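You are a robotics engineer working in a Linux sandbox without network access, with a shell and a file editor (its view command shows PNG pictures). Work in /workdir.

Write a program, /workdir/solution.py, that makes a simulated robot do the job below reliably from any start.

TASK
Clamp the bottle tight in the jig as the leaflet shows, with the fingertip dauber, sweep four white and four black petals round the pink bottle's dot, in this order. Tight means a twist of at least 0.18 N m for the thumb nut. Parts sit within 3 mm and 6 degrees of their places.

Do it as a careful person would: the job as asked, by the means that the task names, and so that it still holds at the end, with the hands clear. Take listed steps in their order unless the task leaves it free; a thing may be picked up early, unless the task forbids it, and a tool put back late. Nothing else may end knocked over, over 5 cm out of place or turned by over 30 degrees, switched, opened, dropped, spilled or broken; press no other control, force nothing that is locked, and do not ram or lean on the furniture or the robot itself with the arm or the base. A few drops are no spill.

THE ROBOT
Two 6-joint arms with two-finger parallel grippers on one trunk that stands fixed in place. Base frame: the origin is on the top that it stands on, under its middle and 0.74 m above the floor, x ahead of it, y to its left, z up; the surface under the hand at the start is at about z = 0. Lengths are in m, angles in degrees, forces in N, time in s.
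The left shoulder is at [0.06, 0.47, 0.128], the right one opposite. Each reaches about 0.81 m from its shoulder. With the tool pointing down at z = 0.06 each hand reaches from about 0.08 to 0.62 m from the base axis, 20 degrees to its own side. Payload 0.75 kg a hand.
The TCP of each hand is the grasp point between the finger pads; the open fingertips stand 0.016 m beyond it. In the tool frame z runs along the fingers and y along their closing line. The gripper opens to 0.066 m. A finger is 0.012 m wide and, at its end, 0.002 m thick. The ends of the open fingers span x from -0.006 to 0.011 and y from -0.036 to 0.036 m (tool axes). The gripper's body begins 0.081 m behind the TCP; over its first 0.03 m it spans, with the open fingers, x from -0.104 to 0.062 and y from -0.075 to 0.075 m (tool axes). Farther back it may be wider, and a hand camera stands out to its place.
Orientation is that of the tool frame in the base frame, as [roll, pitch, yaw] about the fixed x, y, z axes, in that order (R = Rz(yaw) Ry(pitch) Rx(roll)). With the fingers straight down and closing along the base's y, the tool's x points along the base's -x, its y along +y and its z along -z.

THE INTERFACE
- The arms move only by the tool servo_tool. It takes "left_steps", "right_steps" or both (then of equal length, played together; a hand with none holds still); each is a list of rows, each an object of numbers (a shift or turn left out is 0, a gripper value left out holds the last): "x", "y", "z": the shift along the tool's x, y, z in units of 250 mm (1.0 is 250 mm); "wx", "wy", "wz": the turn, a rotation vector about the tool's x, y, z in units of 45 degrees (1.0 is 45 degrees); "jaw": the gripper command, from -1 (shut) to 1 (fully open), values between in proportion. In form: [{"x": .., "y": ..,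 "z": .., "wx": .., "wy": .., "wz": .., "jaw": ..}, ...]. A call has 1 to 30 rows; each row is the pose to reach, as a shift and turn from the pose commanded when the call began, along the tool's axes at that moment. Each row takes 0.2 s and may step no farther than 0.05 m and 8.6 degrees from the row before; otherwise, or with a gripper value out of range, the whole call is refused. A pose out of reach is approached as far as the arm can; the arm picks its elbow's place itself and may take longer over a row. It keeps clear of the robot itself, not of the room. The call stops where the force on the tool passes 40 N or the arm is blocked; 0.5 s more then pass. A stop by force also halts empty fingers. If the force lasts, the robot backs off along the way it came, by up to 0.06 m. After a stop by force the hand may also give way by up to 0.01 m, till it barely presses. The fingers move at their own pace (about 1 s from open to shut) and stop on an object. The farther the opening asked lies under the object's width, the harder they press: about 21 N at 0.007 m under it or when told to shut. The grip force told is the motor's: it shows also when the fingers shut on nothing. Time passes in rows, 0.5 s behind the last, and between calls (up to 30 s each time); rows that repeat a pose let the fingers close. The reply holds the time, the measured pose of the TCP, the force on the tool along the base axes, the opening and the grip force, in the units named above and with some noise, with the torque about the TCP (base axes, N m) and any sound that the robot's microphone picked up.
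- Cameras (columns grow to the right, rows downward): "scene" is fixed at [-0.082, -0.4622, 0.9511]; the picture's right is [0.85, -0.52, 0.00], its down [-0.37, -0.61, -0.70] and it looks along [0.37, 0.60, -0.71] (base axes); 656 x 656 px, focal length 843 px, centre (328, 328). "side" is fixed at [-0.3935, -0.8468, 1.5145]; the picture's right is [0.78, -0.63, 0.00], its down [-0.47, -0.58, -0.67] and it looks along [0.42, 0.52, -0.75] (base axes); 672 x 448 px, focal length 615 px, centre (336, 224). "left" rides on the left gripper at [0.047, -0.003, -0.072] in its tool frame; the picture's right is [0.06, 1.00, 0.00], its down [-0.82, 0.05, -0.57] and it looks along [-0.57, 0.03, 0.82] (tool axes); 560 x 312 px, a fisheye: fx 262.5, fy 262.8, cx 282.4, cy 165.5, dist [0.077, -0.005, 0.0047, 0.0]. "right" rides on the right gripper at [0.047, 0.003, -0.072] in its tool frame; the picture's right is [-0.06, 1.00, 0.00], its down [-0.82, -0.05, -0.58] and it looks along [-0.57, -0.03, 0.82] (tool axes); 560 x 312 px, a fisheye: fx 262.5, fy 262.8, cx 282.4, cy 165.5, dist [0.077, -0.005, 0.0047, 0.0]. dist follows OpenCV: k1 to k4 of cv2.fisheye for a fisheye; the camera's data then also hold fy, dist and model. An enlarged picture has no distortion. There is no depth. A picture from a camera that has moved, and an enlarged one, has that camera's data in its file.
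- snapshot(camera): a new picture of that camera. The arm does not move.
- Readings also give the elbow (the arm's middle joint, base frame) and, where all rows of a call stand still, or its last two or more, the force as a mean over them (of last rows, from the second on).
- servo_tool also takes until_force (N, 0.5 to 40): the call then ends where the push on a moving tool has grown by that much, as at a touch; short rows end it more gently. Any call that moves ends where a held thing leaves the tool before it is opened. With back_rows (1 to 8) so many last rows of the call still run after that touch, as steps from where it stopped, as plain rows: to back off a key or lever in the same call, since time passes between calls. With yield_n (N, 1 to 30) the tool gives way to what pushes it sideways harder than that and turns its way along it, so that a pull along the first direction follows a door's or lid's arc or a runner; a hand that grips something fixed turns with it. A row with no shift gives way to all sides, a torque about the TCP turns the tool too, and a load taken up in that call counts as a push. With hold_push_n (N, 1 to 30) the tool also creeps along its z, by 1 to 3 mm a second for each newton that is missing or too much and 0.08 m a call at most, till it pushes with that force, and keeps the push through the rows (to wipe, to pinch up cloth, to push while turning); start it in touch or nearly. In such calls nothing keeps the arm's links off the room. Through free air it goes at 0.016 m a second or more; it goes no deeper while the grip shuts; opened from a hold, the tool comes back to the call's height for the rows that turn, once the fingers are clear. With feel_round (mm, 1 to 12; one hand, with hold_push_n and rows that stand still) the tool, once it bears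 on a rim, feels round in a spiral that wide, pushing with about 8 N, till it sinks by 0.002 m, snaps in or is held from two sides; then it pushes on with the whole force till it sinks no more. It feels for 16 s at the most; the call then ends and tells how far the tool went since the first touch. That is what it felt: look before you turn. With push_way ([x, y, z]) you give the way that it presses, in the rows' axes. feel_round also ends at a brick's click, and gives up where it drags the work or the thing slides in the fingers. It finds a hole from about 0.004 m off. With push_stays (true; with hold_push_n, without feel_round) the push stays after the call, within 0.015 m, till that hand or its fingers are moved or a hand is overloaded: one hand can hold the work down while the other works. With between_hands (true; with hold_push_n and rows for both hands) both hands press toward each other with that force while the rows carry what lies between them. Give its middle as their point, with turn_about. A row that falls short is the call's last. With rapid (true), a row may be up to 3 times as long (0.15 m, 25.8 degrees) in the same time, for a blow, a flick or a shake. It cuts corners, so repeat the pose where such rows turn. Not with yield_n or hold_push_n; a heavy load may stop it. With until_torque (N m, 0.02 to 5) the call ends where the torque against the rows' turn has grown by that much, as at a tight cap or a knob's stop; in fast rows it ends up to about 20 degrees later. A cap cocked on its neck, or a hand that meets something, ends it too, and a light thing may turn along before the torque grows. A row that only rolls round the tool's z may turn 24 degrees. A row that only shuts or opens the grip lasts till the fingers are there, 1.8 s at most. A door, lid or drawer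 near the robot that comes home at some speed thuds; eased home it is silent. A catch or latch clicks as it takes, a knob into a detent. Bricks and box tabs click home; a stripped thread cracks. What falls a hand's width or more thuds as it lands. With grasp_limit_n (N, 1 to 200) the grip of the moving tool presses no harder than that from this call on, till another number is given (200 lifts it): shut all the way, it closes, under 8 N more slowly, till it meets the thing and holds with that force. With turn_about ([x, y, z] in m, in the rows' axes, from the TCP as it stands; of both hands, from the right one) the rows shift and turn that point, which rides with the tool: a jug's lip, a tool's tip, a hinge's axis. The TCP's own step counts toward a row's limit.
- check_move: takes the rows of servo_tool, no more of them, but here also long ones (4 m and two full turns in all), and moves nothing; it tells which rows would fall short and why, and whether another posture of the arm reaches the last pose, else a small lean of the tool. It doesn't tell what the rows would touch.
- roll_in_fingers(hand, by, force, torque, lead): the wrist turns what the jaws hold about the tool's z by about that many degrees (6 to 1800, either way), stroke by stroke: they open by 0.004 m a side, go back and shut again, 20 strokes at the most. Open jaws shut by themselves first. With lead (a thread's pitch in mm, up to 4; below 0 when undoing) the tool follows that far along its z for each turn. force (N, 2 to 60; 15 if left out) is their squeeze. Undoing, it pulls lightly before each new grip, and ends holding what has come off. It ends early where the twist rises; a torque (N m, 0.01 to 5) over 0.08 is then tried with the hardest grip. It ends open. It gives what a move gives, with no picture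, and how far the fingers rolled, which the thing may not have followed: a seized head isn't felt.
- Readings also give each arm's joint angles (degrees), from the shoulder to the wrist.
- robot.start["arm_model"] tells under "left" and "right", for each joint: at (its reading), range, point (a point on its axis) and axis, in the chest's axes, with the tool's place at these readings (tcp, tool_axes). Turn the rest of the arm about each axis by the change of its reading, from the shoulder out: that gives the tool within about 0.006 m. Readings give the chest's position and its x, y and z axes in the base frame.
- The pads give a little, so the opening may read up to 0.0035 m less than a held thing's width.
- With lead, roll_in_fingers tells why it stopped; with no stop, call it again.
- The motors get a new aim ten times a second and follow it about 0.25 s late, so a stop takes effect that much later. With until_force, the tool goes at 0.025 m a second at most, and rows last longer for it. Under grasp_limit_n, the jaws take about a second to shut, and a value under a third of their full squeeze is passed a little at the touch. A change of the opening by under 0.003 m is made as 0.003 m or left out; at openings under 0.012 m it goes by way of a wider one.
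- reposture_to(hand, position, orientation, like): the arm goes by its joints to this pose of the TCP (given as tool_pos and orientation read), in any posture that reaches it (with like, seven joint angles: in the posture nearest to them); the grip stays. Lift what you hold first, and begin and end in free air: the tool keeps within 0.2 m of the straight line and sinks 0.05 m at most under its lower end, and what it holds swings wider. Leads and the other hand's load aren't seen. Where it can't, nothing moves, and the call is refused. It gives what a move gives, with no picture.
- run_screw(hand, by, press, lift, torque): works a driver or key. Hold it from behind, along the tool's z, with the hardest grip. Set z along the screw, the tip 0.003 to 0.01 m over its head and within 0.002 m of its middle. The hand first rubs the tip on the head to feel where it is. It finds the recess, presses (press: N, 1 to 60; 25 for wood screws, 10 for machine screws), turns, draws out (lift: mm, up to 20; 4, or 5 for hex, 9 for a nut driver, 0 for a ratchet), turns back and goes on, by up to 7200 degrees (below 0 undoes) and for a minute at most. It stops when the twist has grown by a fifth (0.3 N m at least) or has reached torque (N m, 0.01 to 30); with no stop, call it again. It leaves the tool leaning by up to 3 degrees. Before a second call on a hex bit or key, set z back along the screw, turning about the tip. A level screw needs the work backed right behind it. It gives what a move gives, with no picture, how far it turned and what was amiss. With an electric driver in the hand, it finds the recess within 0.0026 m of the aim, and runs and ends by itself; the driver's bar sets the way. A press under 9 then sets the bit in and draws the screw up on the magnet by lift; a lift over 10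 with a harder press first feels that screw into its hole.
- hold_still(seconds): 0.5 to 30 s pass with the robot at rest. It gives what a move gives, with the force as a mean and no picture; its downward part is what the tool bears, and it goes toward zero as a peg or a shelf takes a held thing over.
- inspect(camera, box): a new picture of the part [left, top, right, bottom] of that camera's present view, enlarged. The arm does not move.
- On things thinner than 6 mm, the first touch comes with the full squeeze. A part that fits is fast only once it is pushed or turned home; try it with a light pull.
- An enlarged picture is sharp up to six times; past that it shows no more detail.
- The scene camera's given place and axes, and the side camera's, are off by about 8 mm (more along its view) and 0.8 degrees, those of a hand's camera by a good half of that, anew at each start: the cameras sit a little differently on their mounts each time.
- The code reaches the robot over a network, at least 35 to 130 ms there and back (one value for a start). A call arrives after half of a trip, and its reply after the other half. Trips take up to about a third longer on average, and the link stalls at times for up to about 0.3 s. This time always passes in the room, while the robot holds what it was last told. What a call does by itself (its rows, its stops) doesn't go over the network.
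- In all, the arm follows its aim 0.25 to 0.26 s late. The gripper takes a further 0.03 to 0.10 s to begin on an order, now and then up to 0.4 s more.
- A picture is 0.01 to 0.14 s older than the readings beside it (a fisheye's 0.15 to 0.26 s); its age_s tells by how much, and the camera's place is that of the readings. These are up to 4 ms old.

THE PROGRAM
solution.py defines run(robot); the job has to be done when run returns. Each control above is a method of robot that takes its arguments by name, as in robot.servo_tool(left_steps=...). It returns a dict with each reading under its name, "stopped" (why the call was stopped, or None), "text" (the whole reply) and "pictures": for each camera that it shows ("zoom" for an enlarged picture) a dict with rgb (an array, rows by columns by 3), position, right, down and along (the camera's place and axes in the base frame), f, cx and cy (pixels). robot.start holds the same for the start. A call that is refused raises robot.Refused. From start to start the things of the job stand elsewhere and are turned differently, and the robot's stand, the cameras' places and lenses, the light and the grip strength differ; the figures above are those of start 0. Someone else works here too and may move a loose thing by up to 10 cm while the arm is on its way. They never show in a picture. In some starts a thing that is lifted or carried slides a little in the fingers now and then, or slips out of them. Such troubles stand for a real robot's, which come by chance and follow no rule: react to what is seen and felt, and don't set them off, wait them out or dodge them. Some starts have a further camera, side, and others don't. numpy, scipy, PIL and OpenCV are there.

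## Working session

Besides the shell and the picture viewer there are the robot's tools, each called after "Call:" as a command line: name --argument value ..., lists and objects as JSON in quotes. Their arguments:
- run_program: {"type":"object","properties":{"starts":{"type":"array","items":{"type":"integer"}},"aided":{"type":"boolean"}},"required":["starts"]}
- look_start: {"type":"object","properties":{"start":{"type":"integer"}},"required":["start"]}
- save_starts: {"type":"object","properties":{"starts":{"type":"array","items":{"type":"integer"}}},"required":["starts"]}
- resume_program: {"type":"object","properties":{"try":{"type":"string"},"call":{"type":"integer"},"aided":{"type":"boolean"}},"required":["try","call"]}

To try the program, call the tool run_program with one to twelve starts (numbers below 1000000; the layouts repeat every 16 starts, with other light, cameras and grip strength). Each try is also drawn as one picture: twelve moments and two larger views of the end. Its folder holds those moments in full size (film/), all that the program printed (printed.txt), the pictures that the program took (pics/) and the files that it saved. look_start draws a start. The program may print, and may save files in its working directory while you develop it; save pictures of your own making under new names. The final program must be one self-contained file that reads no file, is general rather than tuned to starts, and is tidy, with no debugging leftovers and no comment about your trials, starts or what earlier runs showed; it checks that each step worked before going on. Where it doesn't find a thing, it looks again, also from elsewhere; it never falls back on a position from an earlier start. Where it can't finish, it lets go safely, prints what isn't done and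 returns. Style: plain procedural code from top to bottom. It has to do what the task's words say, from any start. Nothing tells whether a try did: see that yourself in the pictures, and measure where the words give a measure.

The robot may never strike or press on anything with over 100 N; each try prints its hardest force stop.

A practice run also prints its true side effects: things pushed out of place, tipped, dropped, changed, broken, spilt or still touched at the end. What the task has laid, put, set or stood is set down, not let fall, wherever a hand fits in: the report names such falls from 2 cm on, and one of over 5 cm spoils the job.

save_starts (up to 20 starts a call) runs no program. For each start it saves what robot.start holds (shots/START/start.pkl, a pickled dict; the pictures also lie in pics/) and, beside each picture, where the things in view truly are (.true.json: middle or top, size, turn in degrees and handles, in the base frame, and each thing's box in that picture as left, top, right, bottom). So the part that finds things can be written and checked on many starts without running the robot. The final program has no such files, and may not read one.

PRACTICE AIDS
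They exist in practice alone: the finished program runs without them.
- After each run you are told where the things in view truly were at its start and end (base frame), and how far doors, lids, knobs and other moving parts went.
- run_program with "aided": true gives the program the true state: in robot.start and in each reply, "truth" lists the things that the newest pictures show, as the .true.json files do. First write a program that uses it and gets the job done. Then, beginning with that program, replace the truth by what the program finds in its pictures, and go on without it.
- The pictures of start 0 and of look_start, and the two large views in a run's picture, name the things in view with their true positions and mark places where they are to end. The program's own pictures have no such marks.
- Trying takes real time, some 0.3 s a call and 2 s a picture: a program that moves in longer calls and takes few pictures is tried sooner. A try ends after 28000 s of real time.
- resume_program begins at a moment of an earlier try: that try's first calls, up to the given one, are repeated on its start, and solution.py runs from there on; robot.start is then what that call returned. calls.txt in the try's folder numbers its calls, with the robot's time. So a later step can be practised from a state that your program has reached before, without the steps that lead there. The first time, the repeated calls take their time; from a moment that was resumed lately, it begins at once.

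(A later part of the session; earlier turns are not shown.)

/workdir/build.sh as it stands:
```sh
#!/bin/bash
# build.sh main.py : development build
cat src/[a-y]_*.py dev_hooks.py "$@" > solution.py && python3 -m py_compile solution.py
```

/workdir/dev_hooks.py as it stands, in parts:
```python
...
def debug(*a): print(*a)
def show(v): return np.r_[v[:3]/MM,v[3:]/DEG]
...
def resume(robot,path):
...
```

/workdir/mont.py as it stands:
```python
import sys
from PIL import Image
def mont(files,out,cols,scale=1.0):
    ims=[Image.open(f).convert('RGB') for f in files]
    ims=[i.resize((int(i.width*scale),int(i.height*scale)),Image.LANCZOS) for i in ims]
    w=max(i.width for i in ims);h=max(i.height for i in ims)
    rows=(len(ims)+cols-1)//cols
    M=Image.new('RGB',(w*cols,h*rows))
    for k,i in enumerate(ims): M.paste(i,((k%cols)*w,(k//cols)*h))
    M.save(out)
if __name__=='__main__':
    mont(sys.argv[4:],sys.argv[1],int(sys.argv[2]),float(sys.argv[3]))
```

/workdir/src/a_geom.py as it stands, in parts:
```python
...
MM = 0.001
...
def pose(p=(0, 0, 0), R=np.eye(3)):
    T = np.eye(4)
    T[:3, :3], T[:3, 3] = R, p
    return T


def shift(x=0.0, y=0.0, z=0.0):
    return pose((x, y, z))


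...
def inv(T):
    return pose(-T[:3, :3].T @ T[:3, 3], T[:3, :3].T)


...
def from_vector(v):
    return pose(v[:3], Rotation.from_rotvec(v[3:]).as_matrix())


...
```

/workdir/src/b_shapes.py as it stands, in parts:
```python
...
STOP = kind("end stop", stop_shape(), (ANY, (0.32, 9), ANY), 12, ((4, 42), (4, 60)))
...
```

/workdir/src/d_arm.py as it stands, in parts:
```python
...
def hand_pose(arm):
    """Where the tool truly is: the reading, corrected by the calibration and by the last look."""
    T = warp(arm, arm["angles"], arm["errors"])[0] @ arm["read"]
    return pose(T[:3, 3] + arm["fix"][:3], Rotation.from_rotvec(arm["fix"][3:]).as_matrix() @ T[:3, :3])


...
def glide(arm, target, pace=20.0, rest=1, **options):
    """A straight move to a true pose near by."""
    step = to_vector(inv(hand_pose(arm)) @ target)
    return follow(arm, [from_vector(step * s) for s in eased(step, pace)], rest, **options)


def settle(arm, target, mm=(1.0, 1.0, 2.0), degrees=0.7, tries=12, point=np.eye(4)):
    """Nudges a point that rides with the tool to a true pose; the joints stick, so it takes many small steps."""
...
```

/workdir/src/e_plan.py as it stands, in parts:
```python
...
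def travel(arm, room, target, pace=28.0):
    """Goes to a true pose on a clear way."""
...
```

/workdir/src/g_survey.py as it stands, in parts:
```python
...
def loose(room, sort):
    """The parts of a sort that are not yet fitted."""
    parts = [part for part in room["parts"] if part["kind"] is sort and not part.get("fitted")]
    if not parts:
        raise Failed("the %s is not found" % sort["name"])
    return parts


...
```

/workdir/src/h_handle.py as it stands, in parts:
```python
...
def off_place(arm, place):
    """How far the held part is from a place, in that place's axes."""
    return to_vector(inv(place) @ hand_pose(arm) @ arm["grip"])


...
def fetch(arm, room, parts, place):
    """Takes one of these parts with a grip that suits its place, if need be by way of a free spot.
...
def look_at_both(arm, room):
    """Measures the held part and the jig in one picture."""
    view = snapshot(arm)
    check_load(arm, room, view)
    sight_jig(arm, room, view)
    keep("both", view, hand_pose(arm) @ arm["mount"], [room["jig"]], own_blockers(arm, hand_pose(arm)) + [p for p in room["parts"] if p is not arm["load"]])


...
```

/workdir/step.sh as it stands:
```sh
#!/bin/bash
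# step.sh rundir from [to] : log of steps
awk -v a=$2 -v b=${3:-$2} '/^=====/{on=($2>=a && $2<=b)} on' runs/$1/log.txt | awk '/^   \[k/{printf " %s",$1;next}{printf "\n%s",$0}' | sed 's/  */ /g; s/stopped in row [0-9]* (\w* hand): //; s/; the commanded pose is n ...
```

```bash
cd /workdir; for s in 1 2 3 4 5 6 7 8 9 10 11 12; do echo "## $s"; grep -E "^=====.*fit_part|^lined up|^felt|^pushed|^seen|^SEATED|push:" runs/036_start$s/log.txt | awk '/^=====/{printf "\n%s %s %s %s|",$4,$5,$6,$7; next} /^lined/{l=$0; next} /push:/{if(l!=""){printf " L%s ",substr(l,index(l,"[")); l=""; printf "%s", ($0~/sank/)?"sank":"None"}; next} /^pushed/{next} {printf " %s",$0}' | sed 's/  */ /g; s/\[ /[/g; s/ \]/]/g' | grep -E "^(saddle|end)" | cut -c1-330; done
```

```text
## 1
saddle (0, -105, 6.0)| L[-0.41 0.16 14.5 0.18 0.15 0.13] None felt [-0.57 0.72 -0.75 1.69 0.19 -0.83] seen [-1.29 0.48 -0.11 1.9 0.41 -0.61] SEATED saddle [0.26 -0.07 0.79 -0.28 -0.22 -0.17]
saddle (0, -15, 6.0)| L[0.08 -0.07 14.44 -0.12 -0.11 0.05] sank felt [-0.26 -0.74 0.5 0.55 0.91 0.27] seen [-0.22 0.66 0.46 0.43 -0.43 -0.06] SEATED saddle [-0.61 0.44 -0.7 0.12 0.03 -0.05]
end stop (0, -154,| L[0.27 -0.51 13.46 -0.05 -0.08 0.02] sank felt [-0.18 1.32 1.2 1.55 0.15 0.3] seen [0.47 1.55 1.59 1.1 -1.31 -0.64] SEATED end stop [0.09 0.36 1.11 0.09 -0.32 0.15]
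end stop (0, 154,| L[0.45 -0.32 14.6 0.04 0.11 0.09] sank felt [0.04 0.31 2.33 0.03 0.02 0.1] seen [0.49 0.72 0.73 0.21 -1.14 -0.2] SEATED end stop [0.42 0.31 2.26 -0.15 -0.21 0.76]
## 2
saddle (0, -105, 6.0)| L[0.21 0.2 15.39 -0.12 -0.03 0.03] sank felt [-0.25 -0.05 -0.24 0.76 0.43 -0.05] seen [-0.71 0.67 0.13 0.2 0.15 -0.11] SEATED saddle [-0.11 0.24 0.13 -0.16 -0.17 -0.2]
saddle (0, -15, 6.0)| L[-1. 0.57 14.48 -0.05 0.24 0.12] sank felt [-1.38 0.57 0.89 0.65 0.52 -0.11] seen [-0.95 0.69 0.53 0.26 0.69 -0.16] SEATED saddle [-0.6 0.17 -0.45 -0.23 -0.25 -0.13]
end stop (0, -154,| L[-0.18 0.1 14.7 0.15 0.09 0.03] sank felt [-0.08 0.1 1.43 1.05 0.39 0.29] seen [-0.67 0.79 1.58 0.89 0.53 -0.34] SEATED end stop [1.44 -0.33 2.36 -0.31 -0.29 -0.65]
end stop (0, 154,| L[-0.03 0.04 14.08 0.03 0.14 0.21] sank felt [-0.92 -0.78 1.49 0.27 0.63 0.1] seen [-0.87 0.11 0.24 -0.02 -0.31 -0.13] SEATED end stop [-0.13 -0.14 0.89 -0.23 -0.53 -0.04]
## 3
saddle (0, -105, 6.0)| L[-0.63 -1.82 14.05 -0.57 -0.02 0.07] None felt [0.31 0.38 0.63 0.21 0.88 1.26] seen [-0.23 0.26 0.67 0.01 0.37 0.46] SEATED saddle [0.82 0.65 0.75 0.19 -0.26 0.07]
saddle (0, -15, 6.0)| L[-0.15 0.03 15.48 -0.05 -0.08 -0.02] None felt [-0.63 -0.17 0.72 -1.36 0.48 1.63] seen [-0.3 -0.25 0.57 -1.82 -0.04 0.24] SEATED saddle [0.22 0.23 0.67 0.1 0.26 0.44]
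end stop (0, -154,| L[-0.48 -0.52 15.37 -0.12 0.15 -0.1] sank felt [7.8 0.81 2.92 -1.57 0.28 -0.7] seen [2.03 1.37 7.81 -1.71 10.73 -0.51] L[-0.15 0.19 12.74 0.03 -0.03 0.04] sank felt [7.5 1.41 5.37 -0.04 -0.43 -0.41] seen [7.38 1.03 6.75 -0.1 3.37 -0.26] L[-0.4 -0.62 14.98 0.1 0.2 -0.05] None felt [1.97 0.15 2.84 0.93 -0.81 -0
end stop (0, -154,|
end stop (0, -154,|
end stop (0, -154,|
end stop (0, -154,|
## 4
saddle (0, -105, 6.0)| L[-0.71 0.18 13.76 -0.02 0.07 0.12] sank felt [-0.6 0.83 0.49 0.28 0.45 -0.15] seen [-1.07 0.79 -0.19 0.06 0.03 -0.12] SEATED saddle [-0.31 0.29 0.4 0.01 -0.15 -0.11]
saddle (0, -15, 6.0)| L[-0.12 0.13 15.11 -0.33 -0.01 0.2] None felt [0.96 -1.38 1.17 -3.05 -0.68 -2.37] seen [0.98 -0.39 1.97 -3.3 -1.32 -0.19] SEATED saddle [0.57 -0.31 -0.8 0.09 0.35 -0.25]
end stop (0, -154,| L[-0.15 0.21 12.81 -0.1 -0.19 -0.28] sank felt [-0.59 0.42 1.43 1.31 0.6 -0.13] seen [-1.02 0.96 1.63 0.5 0.38 -0.42] SEATED end stop [0.45 -0.03 1.61 0.38 -0.21 -0.01]
end stop (0, 154,| L[0.03 -0.3 13.64 -0.05 -0.03 -0.04] None felt [-0.57 -0.58 1.36 0.38 0.23 0.1] seen [-0.62 -0.58 0.85 0.25 0.33 0.05] SEATED end stop [0.07 -0.1 0.12 -0.16 -0.11 -0.07]
## 5
saddle (0, -105, 6.0)| L[-1.69 1.09 14.67 0.33 0.23 0.13] sank felt [1.41 0.28 2.25 0.55 0.12 -0.57] seen [3.79 0.54 2.77 0.7 0.99 0.03] SEATED saddle [3.64 0.59 2.42 0.35 0.85 -0.08]
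saddle (0, -105, 6.0)| L[0.05 -0.12 14.76 -0.04 -0.11 -0.09] sank felt [-0.55 1.03 -0.4 1.24 0.5 0.26] seen [-0.44 0.8 -0.18 0.52 -0.39 -0.05] SEATED saddle [-0.59 0.75 -0.34 0.48 0.27 -0.14]
saddle (0, -15, 6.0)| L[-0.39 0.01 14.09 0.01 -0.13 0.16] sank felt [0.32 0.28 -0.47 0.76 0.38 0.39] seen [0.87 0.87 0.49 0.82 -1.58 0.01] SEATED saddle [0.4 0.21 2.23 -0.16 -0.41 -0.12]
end stop (0, -154,| L[-0.19 -0.21 11.52 -0.11 -0.12 0.03] None felt [-0.48 0.01 1.23 2.07 0.9 0.28] seen [-0.44 -0.08 2.21 2.24 0.7 0.01] SEATED end stop [0.84 -0.45 2.5 -0.31 -0.09 -0.43]
end stop (0, 154,| L[-0.17 0.24 14.2 -0.15 0.03 -0.01] sank felt [-1.75 -0.22 1.59 0.47 0.05 -0.46] seen [-0.75 0.33 1.65 -0.01 -0.74 0.04] SEATED end stop [0.14 0.1 2.24 -0.01 -0.1 0.15]
## 6
saddle (0, -105, 6.0)| L[-0.53 2.08 15.1 0.19 0.13 -0.02] sank felt [-0.04 0.65 -0.17 1.1 0.53 -0.02] seen [-0.03 0.95 0.57 0.31 -0.35 -0.04] SEATED saddle [-0.01 0.63 0.24 0.36 0.23 -0.09]
saddle (0, -15, 6.0)| L[-0.12 -0.38 14.2 -0.16 0.16 -0.04] None felt [-0.5 0.03 1.01 2.01 -0.22 -0.44] seen [0.97 0.33 1.56 2.43 -0.81 0.03] SEATED saddle [-0.13 0.15 0.56 0.18 -0. -0.18]
end stop (0, -154,| L[0.21 -0.15 14.96 0.01 0.09 -0.02] None felt [-0.99 1.79 0.75 1.85 0.91 -0.01] seen [0.47 1.14 2.14 0.79 -0.48 0.12] SEATED end stop [0.36 0.63 1.9 0.22 -0.04 0.28]
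end stop (0, 154,| L[-0.39 -0.21 14.03 -0.3 0.02 0.32] sank felt [-1.76 0.47 1.48 0.2 0.44 0.2] seen [-0.37 0.64 1.36 -0.24 -0.73 -0.24] SEATED end stop [0.08 0.29 2.09 0.1 -0.21 0.66]
## 7
saddle (0, -105, 6.0)| L[-0.69 0.59 14.36 0.18 0.04 0.05] sank felt [-0.32 0.54 0.77 0.17 0.35 -0.15] seen [-1.07 0.7 0.04 -0.54 0.23 -0.1] SEATED saddle [-0.56 0.46 -0.1 0.2 -0.01 -0.06]
saddle (0, -15, 6.0)| L[0.1 -0.12 13.97 0.18 0.09 0.03] None felt [-0. 0.69 -0.53 0.37 0.3 0.03] seen [-0.73 0.66 -0.14 -0.03 0.38 -0.07] SEATED saddle [-0.14 0.42 -0.26 0.16 -0.04 -0.03]
end stop (0, -154,| L[0.24 0.63 14.83 0.3 0.08 -0.07] None felt [-0.51 1.39 -1.04 0.48 0.5 -0.48] seen [-0.28 0.67 1.64 0.21 0.15 -0.1] SEATED end stop [0.36 0.72 1.25 0.35 -0.1 0.05]
end stop (0, 154,| L[-0.11 0.25 13.5 0.08 0.09 -0.09] None felt [0.07 0.13 -0.36 -0.13 0.39 0.6] seen [0.08 0.13 0.29 -0.31 -0.23 0.13] SEATED end stop [0.59 0.07 1.44 0.07 -0.04 0.99]
## 8
saddle (0, -105, 6.0)| L[-0.8 2.17 16.27 0.34 0.2 0.21] sank felt [-0.68 1.12 0.64 0.74 0.21 -0.32] seen [-0.89 0.79 0.36 0.25 -0.03 -0.14] SEATED saddle [-0.69 0.65 -0.18 0.36 0.04 -0.13]
saddle (0, -15, 6.0)| L[0.46 0.4 13.61 -0.08 0.17 -0.32] sank felt [-1.3 0.28 -0.52 0.21 0.27 0.03] seen [-0.99 0.61 -0.06 0.24 0.25 -0.17] SEATED saddle [-0.21 0.44 -0.06 -0.02 -0.24 -0.09]
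end stop (0, -154,| L[0.22 -0.6 12.72 0.02 0.06 -0.06] None felt [-0.76 0.42 0.57 0.96 0.19 -0.66] seen [1.1 1.26 2.18 1.52 -1.48 -0.75] SEATED end stop [-0.01 0.27 1.23 0.17 -0.32 0.09]
end stop (0, 154,| L[0.15 0.15 14.43 -0.02 -0.18 -0.02] None felt [-4.04 -0.3 10.41 1.35 0.55 -0.76] seen [-7.59 -0.13 10.9 1.57 4.81 -0.67] L[2.77 -3.19 14.18 -0.63 -0.51 0.21] None felt [1.35 -2.01 13.39 0.34 0.22 -0.74] seen [0.9 -3.3 13.26 -0.41 -0.43 -1.61] L[0.11 -0.48 13.41 -0.08 -0.1 -0.17] sank felt [3.08 1.4 7.24 -0.48
end stop (0, 154,| L[1.61 -1.01 13.93 -0.26 -0.38 0.14] sank felt [-0.94 1.48 3. -0.23 -1.15 -0.2] seen [0.3 1.68 2.69 -0.14 -2.66 -0.05] SEATED end stop [0.06 0.01 0.71 0.3 0.1 0.05]
## 9
saddle (0, -105, 6.0)| L[1.59 -1.5 13.26 -0.45 -0.24 -0.22] sank felt [-0.23 0.26 1.03 0.05 -0.43 -0.02] seen [-0.97 0.72 0.48 0.17 0.21 -0.07] SEATED saddle [-0.76 0.38 -0.4 0.15 -0.21 -0.06]
saddle (0, -15, 6.0)| L[0.15 1.04 14.36 -0.02 0.03 -0.41] None felt [-0.55 2.11 12.11 1.38 0.23 -0.72] seen [-0.81 2.88 12.51 1.41 -0.2 -0.81] L[-0.41 -0.46 14.61 -0.12 0.31 0.21] None felt [0.29 1.07 11.58 1.28 0.33 0.19] seen [0.53 1.86 12.47 1.23 0.01 -0.35] L[0.73 -0.19 14.95 -0.31 -0.07 0.07] None felt [-0.19 3.35 12.4 1.57
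saddle (0, -15, 6.0)| L[-0.26 0.34 15.69 0.22 -0.06 -0.02] sank felt [-0.67 0.18 0.56 0.21 0.05 -0.01] seen [-1.29 0.55 -0.26 0.2 0.31 -0.13] SEATED saddle [-0.35 0.22 -0.37 -0.08 -0.16 0.06]
end stop (0, -154,| L[0.63 -0.96 12.59 -0.38 -0.04 0.06] None felt [-0.52 -0.17 0.42 1.63 -0.32 -0.2] seen [-1.14 -0.05 1.01 1.64 0.05 -0.21] SEATED end stop [-0.54 0.29 0.23 -0.04 -0.01 -0.66]
end stop (0, 154,| L[0.11 0.63 14.59 0.14 -0.15 -0.02] sank felt [0.74 -0.09 1.24 0.04 -0.35 0.19] seen [0.61 0.63 0.3 0.38 -1.02 -0.22] SEATED end stop [-0.09 0.14 0.5 -0.01 -0.19 0.15]
## 10
saddle (0, -105, 6.0)| L[-0.58 0.67 14.22 -0.13 0.15 -0.06] sank felt [-0.04 0.05 0.84 0.91 0.67 0.02] seen [-0.47 0.78 0.28 0.33 0.07 -0.13] SEATED saddle [-0.81 0.73 -0.55 0.3 0.46 -0.12]
saddle (0, -15, 6.0)| L[-0.25 0.07 14.53 -0.04 0.31 -0.39] sank felt [-0.39 0.14 -0.35 -0.82 -0.85 -0.49] seen [-1.26 0.23 0.44 -0.86 1.31 -0.07] SEATED saddle [-0.2 0.58 0.56 0.48 -0.14 -0.03]
end stop (0, -154,| L[0.35 -0.17 13.31 0.04 -0.05 0.01] None felt [-0.63 -0.77 -2.27 -0.05 0.02 -1.1] seen [-0.89 0.1 1.57 0.06 0.39 -0.91] SEATED end stop [2. -0.06 2.26 0.03 0.59 -0.77]
end stop (0, 154,| L[0.51 -0.26 14.45 -0.16 -0.16 -0.14] None felt [-3.04 2.7 12.28 0.78 -0.16 0.36] seen [-6.79 0.79 13.32 0.24 -0.72 0.43] L[0.53 -0.33 14.26 -0.12 0.1 -0.32] sank felt [-0.42 -0.2 0.29 -0.61 -1.18 -0.23] seen [-0.99 0.21 0.68 -0.86 -0.02 -0.15] SEATED end stop [-0.03 0.38 1.82 0.31 -0.24 0.28]
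## 11
saddle (0, -105, 6.0)| L[-0.28 0.02 13.77 -0.04 -0.08 0.07] sank felt [0.05 0.66 1.15 1.29 0.56 -0.15] seen [-0.15 0.71 0.08 0.35 -0.33 -0.19] SEATED saddle [-0.25 0.65 -0.22 0.38 -0.09 -0.15]
saddle (0, -15, 6.0)| L[-1.09 -0.29 14.39 -0.14 -0.01 0.08] None felt [-5.69 4.08 12.13 1.77 1.02 0.29] seen [-5. 4.34 12.65 1.77 -0.1 0.13] L[-0.03 0.44 13.69 0.34 0.07 -0.03] None felt [-0.65 -0.01 0.37 0.26 -0.19 0.21] seen [-0.44 -0.45 0.62 0.09 -0.23 -0.06] SEATED saddle [-0.03 0.28 0.41 0.21 -0.2 -0.24]
end stop (0, -154,| L[-0.08 -0.22 14.04 -0.02 -0.13 -0.11] None felt [-9.54 1.26 10.69 0.89 -0.13 -0.63] seen [-11.96 0.68 11.98 0.33 2.79 -0.49] L[-0.56 -0.25 13.45 -0.02 0.01 -0.] None felt [-0.22 1.07 0.4 1.69 -0.33 -1.75] seen [0.32 0.67 1.78 1.76 -0.82 -1.06] SEATED end stop [-0.12 0.75 0.88 -0.81 0.22 0.05]
end stop (0, 154,| L[0.46 1.33 14.26 0.11 -0.28 -0.04] sank felt [-1.13 -0.26 1.46 0.82 0.06 -0.35] seen [-1.61 0.63 0.95 0.54 0.85 -0.1] SEATED end stop [0.61 -0.51 2.34 -0.41 -0.41 -0.02]
## 12
saddle (0, -105, 6.0)| L[0.41 0.07 14.34 -0.13 -0.14 -0.11] sank felt [-0.26 0.13 0.69 1.54 0.59 -0.07] seen [-0.5 0.79 0.24 0.69 0.07 -0.18] SEATED saddle [-0.16 0.11 -0.1 0.09 -0.06 -0.12]
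saddle (0, -15, 6.0)| L[-0.19 0.51 14.78 -0.04 -0.3 0.11] None felt [0.13 3.07 11.73 0.7 0.31 0.19] seen [0.86 4.58 12.8 1.27 -0.87 1.05] L[0.12 -0.14 15.41 0.45 -0.4 0.16] None felt [-5.62 -1.09 9.93 2.88 0.79 -0.68] seen [-7.02 -0.71 9.29 3.47 3.59 0.47] L[0.4 0.52 14. -0.12 -0.08 0.08] sank felt [-1.03 -0.13 -1.14 1.36 1.26 0
end stop (0, -154,| L[-0.04 -0.12 13.77 -0.11 -0.11 -0.02] sank felt [0.05 0.54 1.27 -0.01 -0.29 -0.51] seen [0.23 0.64 1.44 0.11 -0.81 -0.61] SEATED end stop [-0.05 0.8 0.78 0.56 -0.3 -0.24]
end stop (0, 154,| L[-0.17 0.57 14.78 -0.13 0.06 -0.07] None felt [-2.49 1.42 12.74 1.31 0.87 -2.24] seen [-0.87 1.22 12.37 1.65 -0.86 -2.44] L[-0.43 0.94 15.7 0.32 0.28 -0.1] sank felt [2.04 1.11 6.57 -0.08 0.83 0.04] seen [1.91 1.04 7.77 -0.15 3.88 0.02] L[0.07 -0.06 14.62 0.15 0.24 -0.02] sank felt [0.9 -0.94 -0.88 0.9 -0.98 
```

```bash
cd /workdir; ls runs/036_start7 | grep -v -E "^k[0-9]|^state" ; ./step.sh 036_start7 11 12 | cut -c1-130;  ./step.sh 036_start8 12 12 | cut -c1-130
```

```text
calls.txt
film
film.png
log.txt
pics
printed.txt
records.pkl
solution.py

===== 11 fit_part neck rest (0, 90, 18.0) 105 attempt 0 call 241 t 472.6
grasp [-153.47 236.68 43.54] [25.33 0. 0. 0. 22. ]
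way with 1 vias; gaps [20. 20. 15.25]
neck rest match 0.99 of 307 [-0.94 -0.91 0.55 -0.74 0.54 -0.1 ] [k045]
neck rest match 0.95 of 295 [ 0.02 0.02 0.4 0.07 -0.14 -0.02] [k046]
settled [-0.1 -0.07 1.28 0.24 -0.12 0.07]
closed 22.9 23.5
load match 0.90 of 215 [-2.42 1.01 0.84 3.8 0.07 0.01] [k047]
Trouble: the left arm the held thing left the tool
way with 2 vias; gaps [-2.87 12.21 20. 20. ]
jig match 0.99 of 214 [-0.07 -0.04 0.29 0.08 0.15 -0.1 ]
jig match 0.93 of 343 [-0.83 -1.28 0.67 -0.22 0.08 -0.26]
jig match 0.89 of 219 [ 0.58 -0.73 -0.99 0.09 -0.11 -0.07]
jig match 0.95 of 243 [-0.59 -0.23 -0.88 0.25 0.1 0.04]
jig match 0.96 of 529 [ 0.74 -0.86 -1.38 0.33 -0.12 0. ]
jig match 0.98 of 281 [ 0.03 -0.9 -0.55 -0.04 0.01 0. ]
jig match 1.00 of 212 [-0.33 0. -0.97 0.16 0.04 0.07]
jig match 0.98 of 422 [-0.16 0.25 -1.02 0.27 0.08 -0.07]
jig match 1.00 of 58 [-0.15 -0.4 -0.32 0.37 0.09 -0.06]
jig match 1.00 of 91 [-0.24 -0.51 -0.4 0.42 0.02 0.11]
 bottle [154.92 -7.49 40. -90.14] peak 0.88 colour 0.74 views 4
 neck rest [-159.44 237.27 0. 37.54] peak 0.75 colour 0.73 views 0
 neck rest [282.61 390.74 0. -92.02] peak 0.66 colour 0.56 views 0
 neck rest [-60.32 484.64 0. 161.18] peak 0.64 colour 0.40 views 0
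 neck rest [ -44.02 -551.55 0. 78.28] peak 0.63 colour 0.38 views 0
 clamp bar [226.45 424.75 0. -87.86] peak 0.85 colour 0.89 views 5
 thumb nut [-108.11 71.43 0. -136.77] peak 0.70 colour 0.54 views 3
 thumb nut [-55.2 246.78 0. 97.2 ] peak 0.66 colour 0.54 views 5
jig match 0.98 of 109 [ 0.01 0.19 -0.08 -0.04 0.07 -0.11]
jig match 1.00 of 193 [-0.58 0.27 0.14 -0.18 0.16 -0.2 ]
jig match 0.95 of 223 [ 0.26 -0.58 -0.5 -0.11 -0.15 -0.22]
jig match 0.94 of 327 [-0.07 0.38 -0.52 0.11 -0.04 -0.05]
jig match 0.98 of 586 [ 0.22 -0.07 -1.19 0.22 -0.07 -0.08]
jig match 0.97 of 455 [-0.12 0.07 -0.34 0.04 -0.07 -0.01]
jig match 0.99 of 206 [-0.02 -0.43 -0.08 0.06 0.1 0.21]
jig match 0.96 of 404 [ 0.33 0.53 -0.95 0.05 -0.26 -0.12]
jig match 0.00 of 0 [-0. 0. 0. -0. -0. -0.]
jig match 0.00 of 0 [-0. -0. 0. 0. 0. 0.]
 bottle [154.85 -7.04 40. -90.01] peak 0.89 colour 0.78 views 6
 neck rest [-161.03 240.98 0. 42.29] peak 0.75 colour 0.87 views 0
 neck rest [282.76 390.99 0. -91.38] peak 0.69 colour 0.55 views 0
 neck rest [-121.66 456.26 0. 86.04] peak 0.66 colour 0.55 views 0
 neck rest [-64.04 471.11 0. 76.02] peak 0.69 colour 0.38 views 0
 clamp bar [227.19 424.81 0. -87.94] peak 0.86 colour 0.92 views 7
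 thumb nut [-108.11 71.43 0. -138.1 ] peak 0.71 colour 0.56 views 5
 thumb nut [-55.17 246.95 0. 89.32] peak 0.68 colour 0.55 views 10
===== 12 fit_part neck rest (0, 90, 18.0) 105 attempt 1 call 300 t 577.2
Trouble: the neck rest is not found
jig match 0.98 of 179 [-0.66 0.52 0.83 0.01 0.26 -0.09]
jig match 0.89 of 387 [-0.64 -1.27 0.53 -0.17 0.12 -0.3 ]
jig match 0.92 of 235 [ 0.58 -0.46 -0.8 0.06 -0.11 -0.14]
jig match 0.94 of 235 [-0.3 -0.14 -0.49 0.24 0.06 -0.05]
jig match 0.96 of 530 [ 0.45 -0.34 -1.42 0.29 -0.05 -0.02]
jig match 0.98 of 278 [ 0.24 -1.07 -0.68 -0.1 -0.06 -0.05]
jig match 1.00 of 208 [-0.2 -0.04 -0.87 0.15 0.03 0.03]
jig match 0.99 of 421 [-0.12 0.48 -0.96 0.24 0.09 -0.01]
jig match 1.00 of 58 [-0.02 -0.37 -0.29 0.33 0.13 -0.02]
jig match 1.00 of 100 [-0.26 -0.45 -0.36 0.4 0.01 0.05]
 bottle [155.22 -7.45 40. -90.13] peak 0.88 colour 0.75 views 4
 neck rest [-158.2 238.16 0. 40.7 ] peak 0.74 colour 0.76 views 0
 neck rest [ 168.81 -312.42 0. -64.43] peak 0.66 colour 0.34 views 0
 neck rest [282.75 399.52 0. -91.15] peak 0.66 colour 0.56 views 0
 neck rest [-61.43 484.99 0. 159.77] peak 0.64 colour 0.39 views 0
 clamp bar [227.05 424.85 0. -87.92] peak 0.85 colour 0.91 views 6
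 thumb nut [-108.18 71.27 0. -133.48] peak 0.74 colour 0.56 views 4
 thumb nut [-55.28 246.78 0. 170.92] peak 0.66 colour 0.54 views 5
jig match 0.98 of 125 [-1.32 1.18 0.88 0.01 0.19 -0.15]
jig match 0.99 of 299 [-0.7 -0.1 0.35 -0.23 0.11 -0.25]
jig match 0.97 of 359 [ 0.51 -0.07 -0.2 -0.1 -0.21 -0.15]
jig match 0.93 of 338 [ 0.09 0.05 -0.39 -0.01 -0.06 -0.06]
jig match 0.98 of 587 [ 0.47 0.17 -1.18 0.16 -0.08 0.03]
jig match 0.97 of 426 [-0.15 0.54 -0.03 0.01 -0.05 -0.05]
jig match 0.98 of 215 [-0.42 -0.25 -0.33 0.13 0.02 0.14]
jig match 0.98 of 404 [ 0.72 0.48 -0.81 0.1 -0.23 0.08]
jig match 0.00 of 2 [-0. 0. 0. 0. 0. -0.]
jig match 0.00 of 0 [-0. 0. 0. -0. 0. 0.]
 bottle [155.19 -7.26 40. -90.07] peak 0.90 colour 0.79 views 7
 neck rest [-166.98 244.05 0. 37.4 ] peak 0.74 colour 0.86 views 2
 clamp bar [227.09 424.75 0. -87.88] peak 0.87 colour 0.93 views 9
 thumb nut [-108.25 71.24 0. -129.61] peak 0.73 colour 0.56 views 6
 thumb nut [-55.28 247. 0. 78.54] peak 0.69 colour 0.55 views 10


===== 12 fit_part neck rest (0, 90, 18.0) 105 attempt 0 call 308 t 582.3
grasp [ 16.99 275.69 -176.07] [2.25 0. 1. 0. 0. ]
neck rest match 0.98 of 352 [-0.16 -0. 0.56 -0.05 -0.23 -0.07] [k063]
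neck rest match 0.96 of 333 [ 0.26 -0.01 0.33 0.02 0.21 -0.04] [k064]
settled [ 0.85 -0.28 0.16 0.08 0.09 -0.24]
closed 18.9 32.8
load match 0.96 of 304 [ 0.16 -0.32 0.05 -0.54 0.04 0.32] [k065]
load match 0.99 of 302 [-0.56 0.19 0.1 0.19 0.39 0.05] [k066]
fetched 0.5090878181658036 [ 0.01 -0.01 -1. ] [-31.47 0.39 77.15]
way with 3 vias; gaps [20. 20. 20. 20. 20.]
load match 1.00 of 302 [-0.15 0.07 -0.12 0.07 0.06 -0.02] [k067]
jig match 0.90 of 466 [ 0.75 -0.02 0.06 -0.03 -0.19 0. ] [k068]
lined up True [ -0.53 -0.04 111.65 0.03 0.03 0.2 ]
load match 0.99 of 302 [ 0.02 -0.04 -0.02 -0.02 -0.04 0.03] [k069]
jig match 0.90 of 428 [ 0.06 0.36 0. 0.05 -0.09 0.01] [k070]
lined up True [ -0.22 -0.43 107.87 -0.14 -0.1 0.04]
 push: it sank and bears again, or is held from two sides 633.1 [ 0.06 -0.83 8.47]
felt [-5.78 1.08 89.19 1. 0.44 0.85]
 push: None 636.8 [-0.66 -0.15 9.53]
pushed [-4.82 1.31 83.61 1.29 0.43 0.78]
 push: None 640.4 [-1.16 0.82 11.14]
load match 0.96 of 310 [ 5.49 -1.15 -0.96 -0.86 -4.69 0.25] [k071]
jig match 0.90 of 388 [-0.07 0.25 0.33 0.11 -0.03 0.08] [k072]
seen [ 0.64 0.18 82.24 0.57 -4.25 0.9 ]
Trouble: the left arm the held thing left the tool
jig match 0.85 of 287 [ 0.16 0.09 0.05 -0. -0.02 -0.01]
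jig match 0.82 of 345 [-0.52 0.39 0.71 -0.04 -0.04 0.03]
jig match 0.69 of 221 [-0.04 0.08 -0.62 0.2 0.03 -0.14]
jig match 0.80 of 355 [ 0.07 -0.24 0.14 0.16 -0.04 -0.05]
jig match 0.71 of 513 [ 0.13 -0.36 -1.13 0.07 0.06 0.04]
jig match 0.82 of 337 [-0.07 -0.79 -0.64 -0.12 0.03 -0. ]
jig match 1.00 of 222 [-0.22 0.21 -0.89 0.1 0.12 0. ]
jig match 0.92 of 426 [-0.34 0.71 -0.87 0.16 0.15 -0.01]
jig match 0.98 of 57 [ 0.12 -0.21 -0.13 0.16 0.16 -0.01]
jig match 1.00 of 104 [-0.17 -0.3 -0.16 0.21 0.1 0.03]
 bottle [155.54 -8.07 40. -90.19] peak 0.87 colour 0.78 views 4
 neck rest [ 142.06 -353.35 0. -92.76] peak 0.70 colour 0.25 views 0
 neck rest [ 73.68 -499.9 0. -80.09] peak 0.68 colour 0.30 views 0
 neck rest [282.27 398.39 0. -89.51] peak 0.66 colour 0.58 views 0
 neck rest [-62.67 475.51 0. 0.66] peak 0.64 colour 0.51 views 0
 clamp bar [ 15.17 445.03 0. -143.17] peak 0.81 colour 0.89 views 3
 thumb nut [ 76.43 -51.07 0. -83.32] peak 0.75 colour 0.55 views 6
 thumb nut [-197.05 220.39 0. 143.2 ] peak 0.59 colour 0.53 views 2
 thumb nut [-124.69 321.83 0. -65.67] peak 0.57 colour 0.43 views 0
 thumb nut [-178.54 270. 0. 152.03] peak 0.56 colour 0.43 views 0
 thumb nut [-119.86 -551.99 0. 18.68] peak 0.54 colour 0.45 views 0
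jig match 0.97 of 119 [-0.6 0.4 0.09 -0.1 0. -0.05]
jig match 0.87 of 224 [-0.75 0.19 0.37 -0.09 0.06 -0.07]
jig match 0.72 of 202 [ 0.35 0.56 -0.39 0.19 -0.04 -0.06]
jig match 0.83 of 409 [ 0.2 0.48 0.49 0.13 -0.12 -0.03]
jig match 0.75 of 588 [-0.1 0.12 -0.87 0.07 0.05 0. ]
jig match 0.77 of 471 [-0.23 -0.17 0.01 0. -0.03 -0.03]
jig match 0.98 of 254 [-0.45 -0.27 0.01 0.09 0.14 0.11]
jig match 0.97 of 422 [ 0.8 0.25 -0.56 0.04 -0.19 0.02]
jig match 1.00 of 1 [-0.12 0.01 0.03 -0.02 -0.05 -0.07]
jig match 0.00 of 0 [ 0. 0. 0. 0. -0. -0.]
 bottle [155.31 -8.09 40. -90.06] peak 0.88 colour 0.80 views 7
 neck rest [281.37 392.8 0. -93.56] peak 0.68 colour 0.56 views 0
 neck rest [-108.55 467.25 0. 4.3 ] peak 0.65 colour 0.64 views 0
 neck rest [-107.91 413.36 0. -51.41] peak 0.64 colour 0.35 views 0
 neck rest [ 114.54 -541.4 0. -71.99] peak 0.63 colour 0.32 views 0
 clamp bar [ 15.03 444.81 0. 36.8 ] peak 0.86 colour 0.92 views 7
 thumb nut [ 76.42 -51.08 0. -77.3 ] peak 0.74 colour 0.56 views 10
 thumb nut [-197.15 220.29 0. 128.67] peak 0.61 colour 0.55 views 5
```

```bash
cd /workdir; grep -h "left the tool" runs/0*/calls.txt | head; head -5 runs/036_start7/calls.txt | cut -c1-300; ls runs | wc -l; nproc; free -g
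```

```text
1 0.1 s snapshot
2 13.4 s servo_tool
3 14.8 s servo_tool
4 14.9 s snapshot
5 16.5 s inspect
65
2
               total        used        free      shared  buff/cache   available
Mem:               3           0           3           0           0           3
Swap:              0           0           0
```

```bash
cd /workdir; ./step.sh 036_start7 13 13 | head -20 | cut -c1-130; ls runs/036_start7/k04[5-9]* runs/036_start7/k05*; python3 mont.py /tmp/m.png 2 0.6 runs/036_start7/k04[5-9]* runs/036_start7/k050*
```

```text
===== 13 fit_part neck rest (0, 90, 18.0) 105 attempt 2 call 342 t 677.1
grasp [-166.98 244.05 37.4 ] [ 28.76 180. 1. 0. -28. ]
neck rest match 0.99 of 424 [ 2.64 0.05 0.24 0.04 -0.71 -0.13] [k048]
neck rest match 0.98 of 413 [-0.62 -0.54 0.41 -0.4 0.09 -0.21] [k049]
settled [-0.79 0.67 1.15 -0.24 -0.31 -0.19]
closed 25.4 24.6
load match 0.93 of 355 [ 0.1 -1.9 -0.34 -1.78 -0. 0.36] [k050]
load match 0.94 of 335 [ 3.73 -5.23 -7.64 -4.27 -3.26 -1.56] [k051]
fetched 31.78628671313762 [-0.06 0.38 -0.92] [-24.92 -27.37 79.46]
set aside at [ 27.28 316.05 0. -0. -0. 121.37]
way with 2 vias; gaps [12.2 20. 14.1 20. ]
load match 0.38 of 324 [ 4.39 -0.21 -4.42 0.79 -3.3 2.11] [k052]
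 push: None 743.4 [-0.19 0.41 4.59]
down [-0.75 -0.41 3.59 -0.33 0.15 0.26]
grasp [ 28.02 315.62 121.63] [2.59 0. 1. 0. 0. ]
neck rest match 0.44 of 344 [ 7.37 -1.04 -1.15 -0.1 0.11 3.35] [k053]
Trouble: the neck rest is not where it was
jig match 0.99 of 181 [-1.19 0.44 0.91 0.01 0.34 -0.11]
jig match 0.91 of 383 [-0.83 -1.02 0.74 -0.21 0.1 -0.29]
runs/036_start7/k045_part.jpg
runs/036_start7/k046_part.jpg
runs/036_start7/k047_load.jpg
runs/036_start7/k048_part.jpg
runs/036_start7/k049_part.jpg
runs/036_start7/k050_load.jpg
runs/036_start7/k051_load.jpg
runs/036_start7/k052_load.jpg
runs/036_start7/k053_part.jpg
```

View /tmp/m.png

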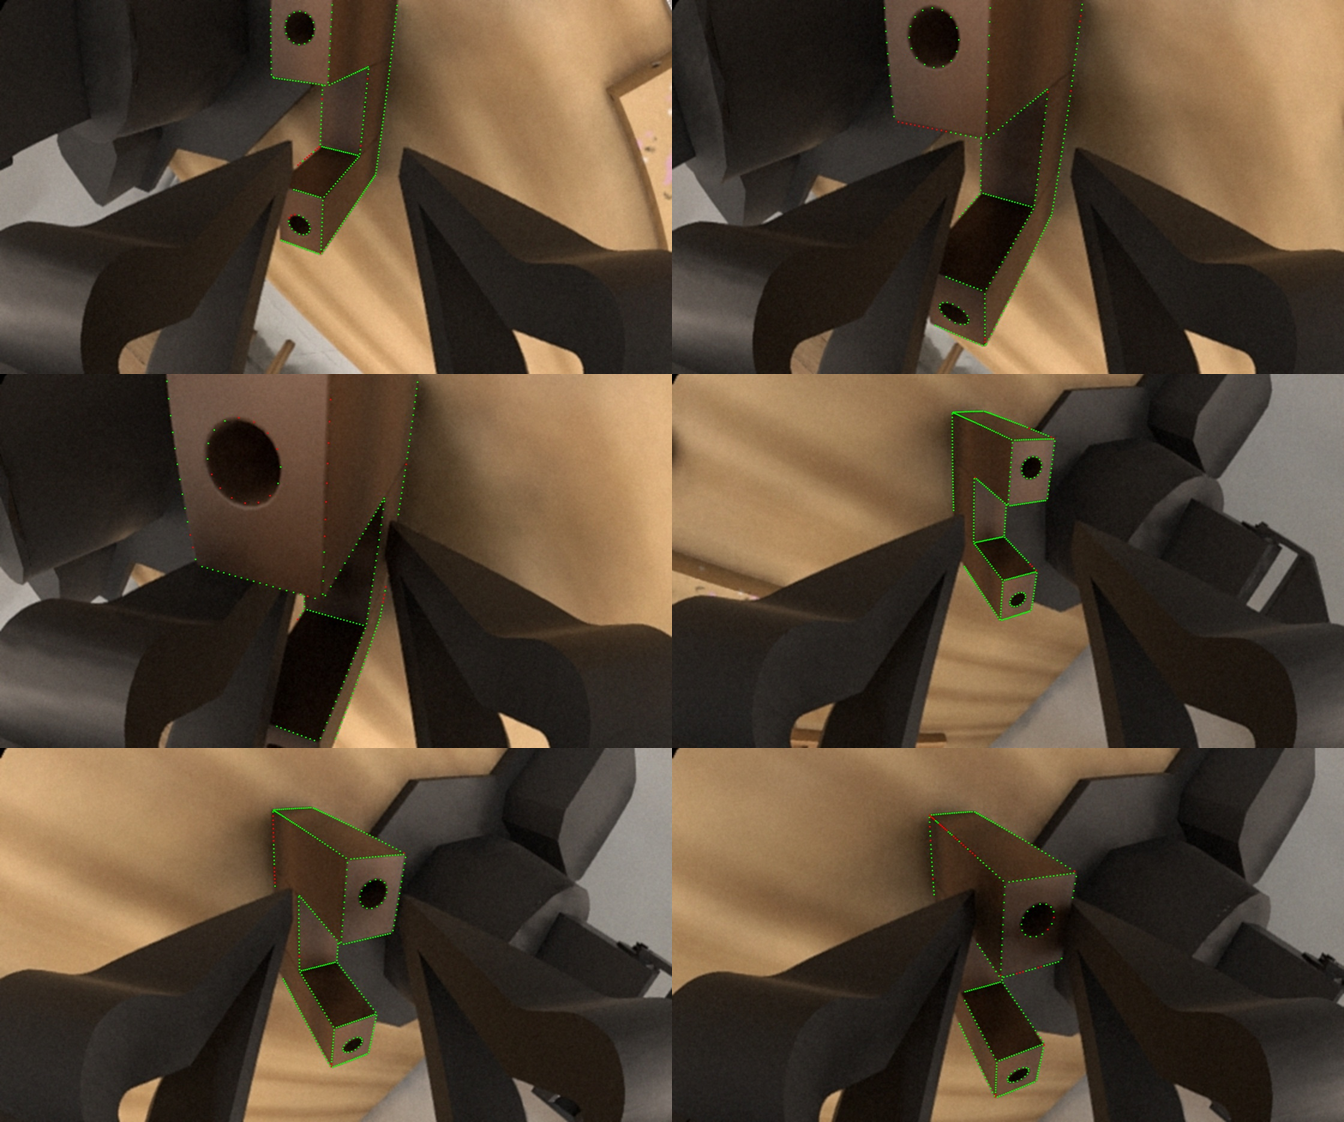

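```bash
cd /workdir; cat tools/plantest.py tools/common.py dev.py | head -120; grep -h "^grasp" runs/036_start*/log.txt | awk '{print}' | sed 's/  */ /g' | awk -F'[][]' '{split($4,a," "); if(a[5]+0!=0 || a[1]>8) print}'
```

```text
exec(open('/workdir/dev.py').read());exec(open('/workdir/tools/common.py').read())
import json,time,sys
def truth_of(s):
    seen={}
    for c in('scene','side','left','right'):
        try: T=json.load(open(f'/workdir/shots/{s}/pics/000_{c}.true.json'))['things']
        except: continue
        for t in T: seen[(t['name'],tuple(t['centre']))]=t
    return list(seen.values())
def jump(arm,q): arm['angles']=q;arm['read']=forward(arm,q)[0][0];return {'stopped':None}
def swing(arm,goal,pace=0): return jump(arm,goal)
def setup(s):
    r=Fake(s);r.start['truth']=truth_of(s);arm=new_arm(r,'left');jig=placed(jig_shape(),TRUE_JIG);room=dict(jig=jig);truth_room(r,room);return arm,room

NAMES={'bottle saddle':SADDLE,'end stop':STOP,'neck rest':REST,'clamp bar':BAR,'thumb nut':NUT,'pink bottle':BOTTLE}
TRUE_JIG=shift(0.275,0.11)
def truth_room(robot,room):
    F=room['jig']['pose']@inv(TRUE_JIG)
    room['parts']=[]
    for t in robot.start['truth']:
        if t['name'] in NAMES:
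            k=NAMES[t['name']]
            T=shift(t['centre'][0],t['centre'][1],t['foot_top_z'][0])@turn('z',t['yaw']+90) if k is not BOTTLE else shift(*t['centre'])@turn('z',-90)
            room['parts'].append({**placed(k['shape'],F@T),'kind':k})
    room['fixtures']=[room['jig'],placed(rack_shape(),F@shift(0.43,0.41))]
    room['walls']=[placed(shape([],[block((-600,900),(622,900),(-10,900)),block((-600,900),(575,900),(250,900)),solid([(x,y,z) for x,z in((530,0),(610,270),(900,0),(900,270)) for y in(-600,340)]),solid([(x,y,z) for x,z in((580,0),(630,270),(900,0),(900,270)) for y in(340,700)])]),F)]
def survey_views(arm,room):
    for bearing,radius,lean in((-2,0.27,25),(-22,0.27,25),(-42,0.27,25),(-62,0.27,25),(-82,0.27,25),(-50,0.42,10),(-28,0.42,10),(-5,0.40,10)):
        T=pose(arm['foot']+arm['errors'][10:]*MM)@turn('z',bearing)@shift(radius,0,0.25)@turn('y',lean)@DOWN
        travel(arm,room,T); record('survey',arm,snapshot(arm))
def where(room,T): return gap(room['jig']['pose'],T)
def truth(robot,name,camera='side'):
    if 'truth' not in robot.start: return
    p=robot.snapshot(camera=camera if camera in robot.start['pictures'] else 'scene');print('   TRUTH',[(t['centre'],t['yaw'],t['tilt']) for t in p['truth'] if name in t['name'] and (name!='nut' or t['centre'][2]>.02)])
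import glob
for f in sorted(glob.glob('/workdir/src/[a-y]_*.py')): exec(compile(open(f).read(),f,'exec'))
exec(open('/workdir/dev_hooks.py').read())
from PIL import Image
def readpose(r,h): return pose(r[h+'_tool_pos'],Rotation.from_euler('xyz',r[h+'_orientation'],degrees=True).as_matrix())
def tile(ims,out,cols):
    h=max(i.shape[0] for i in ims);w=max(i.shape[1] for i in ims)
    M=np.zeros((h*((len(ims)+cols-1)//cols),w*cols,3),np.uint8)
    for k,i in enumerate(ims): M[(k//cols)*h:(k//cols)*h+i.shape[0],(k%cols)*w:(k%cols)*w+i.shape[1]]=i
    Image.fromarray(M).save(out)
class Fake:
    def __init__(s,n): s.start=pickle.load(open(f'/workdir/shots/{n}/start.pkl','rb'))
    def snapshot(s,camera): return s.start
grasp [ 187.98 451.45 -159.65] [ 13.47 180. 0. 30. 0. ]
grasp [180.68 461.14 139.05] [20.5 0. 3. 20. 0. ]
grasp [-195.64 115.04 75.14] [9.86 0. 1. 0. 0. ]
grasp [149.02 454.86 153.51] [18.65 0. 2. 20. 0. ]
grasp [149.02 454.86 153.51] [18.56 0. 2. 20. 0. ]
grasp [ 41.31 426.21 176.3 ] [11.22 0. 1. 0. 0. ]
grasp [ 25.51 438.5 -5.11] [ 14.15 180. 2. 30. 0. ]
grasp [ 25.51 438.5 174.89] [14.11 0. 2. 30. 0. ]
grasp [-62.13 407.05 63.24] [22.72 0. 0. 0. 8. ]
grasp [166.15 461.5 144.66] [ 8.62 0. 2. 20. 0. ]
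grasp [166.37 462.51 144.78] [20.92 0. 2. 20. 0. ]
grasp [166.37 462.51 144.78] [ 8.05 0. 2. 20. 0. ]
grasp [161.51 465.33 9.93] [ 23.17 180. 0. -10. -15. ]
grasp [ 161.51 465.33 -170.07] [ 23.17 0. 0. -10. -15. ]
grasp [ 49.78 454.77 -172.25] [ 22.62 0. 1. 0. -15. ]
grasp [-153.47 236.68 43.54] [25.33 0. 0. 0. 22. ]
grasp [-166.98 244.05 37.4 ] [ 28.76 180. 1. 0. -28. ]
grasp [202.99 446.61 164.3 ] [ 21.29 180. 0. 0. 8. ]
grasp [202.99 446.61 -15.7 ] [21.32 0. 0. 0. 8. ]
grasp [-32.88 438.77 -2.58] [ 19.79 180. 1. 0. -8. ]
```

```bash
cd /workdir; cat > /tmp/x20.py <<'EOF'
def lower(arm, place, until, slack):
    planned = off_place(arm, place)[2]
    for _ in range(70):
        off = off_place(arm, place)
        debug("      ", show(off), "lag %.1f" % ((off[2] - planned) / MM))
        if off[2] < until or off[2] - planned > 7 * MM:
            break
        down = 1.5 * MM if np.abs(off[:2]).max() < 0.5 * MM else 0.5 * MM
        planned -= down
        glide(arm, place @ from_vector(off * [0.5, 0.5, 1, 0.6, 0.6, 0.6] - [0, 0, down, 0, 0, 0]) @ inv(arm["grip"]), rest=0)
    return off[2] < until

def run(robot):
    robot,left,right,room=resume(robot,'/workdir/runs/036_start8/state_10.pkl')
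    arm=left
    place = room["jig"]["pose"] @ pose(np.array((0,154,6)) * MM)
    place = place @ fetch(arm, room, loose(room, STOP), place)
    mouth=12
    travel(arm, room, shift(z=(mouth + 22) * MM) @ place @ inv(arm["grip"]))
    for k in range(8):
        look_at_both(arm, room)
        settle(arm, shift(z=(mouth + 7) * MM) @ place, (1,1,2), 0.7, point=arm["grip"])
        look_at_both(arm, room)
        ok=lower(arm, place, (mouth-3)*MM, 0)
        debug("RESULT",ok,show(off_place(arm,place)))
        glide(arm, shift(z=(mouth + 18) * MM - off_place(arm, place)[2]) @ hand_pose(arm), 6)
EOF
./build.sh tools/common.py /tmp/x20.py
```

```text
(no output)
```

Call:
resume_program --try "036_start8" --call 201 --aided true

```text
start 8: the program ran to its end; ended at 614 s after 215 calls; force stops 0; side effects: jig stop1 is still touched; picture: runs/037_start8/film.png
truly, at the start (base frame, m): bottle saddle middle [0.156, 0.187, 0.023], turned -94.0 degrees; end stop middle [0.43, 0.485, 0.043], turned -90.0 degrees; bottle saddle middle [0.477, 0.555, 0.023], turned -106.0 degrees; end stop middle [0.43, 0.385, 0.043], turned -90.0 degrees; neck rest middle [0.292, 0.385, 0.037], turned -86.0 degrees; clamp bar middle [0.29, 0.554, 0.007], turned -53.0 degrees; pink bottle middle [0.43, 0.1, 0.04], turned 0.0 degrees; thumb nut middle [0.078, 0.33, 0.009], turned -169.0 degrees; thumb nut middle [0.351, 0.058, 0.009], turned -117.0 degrees; fingertip dauber middle [0.432, -0.125, 0.05], turned -90.0 degrees; drying rack middle [0.28, -0.285, 0.014], turned -90.0 degrees; resin palette middle [0.429, -0.293, 0.008], turned 75.0 degrees; drying rack leaflet middle [0.624, -0.335, 0.133], turned -90.0 degrees; jig leaflet middle [0.609,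 0.132, 0.133], turned -89.0 degrees
truly, at the end (base frame, m): bottle saddle middle [0.275, 0.005, 0.029], turned -90.0 degrees; end stop middle [0.275, -0.044, 0.045], turned -90.0 degrees; bottle saddle middle [0.275, 0.095, 0.029], turned 90.0 degrees; end stop middle [0.272, 0.268, 0.064], turned -91.0 degrees; neck rest middle [0.292, 0.385, 0.037], turned -86.0 degrees; clamp bar middle [0.29, 0.554, 0.007], turned -53.0 degrees; pink bottle middle [0.43, 0.1, 0.04], turned 0.0 degrees; thumb nut middle [0.078, 0.33, 0.009], turned -169.0 degrees; thumb nut middle [0.351, 0.058, 0.009], turned -117.0 degrees; fingertip dauber middle [0.432, -0.125, 0.05], turned -90.0 degrees; jig leaflet middle [0.609, 0.132, 0.133], turned -89.0 degrees; drying rack middle [0.28, -0.285, 0.014], turned -90.0 degrees; resin palette middle [0.429, -0.293, 0.008], turned 75.0 degrees; drying rack leaflet middle [0.624, -0.335, 0.133], turned -90.0 degrees
```

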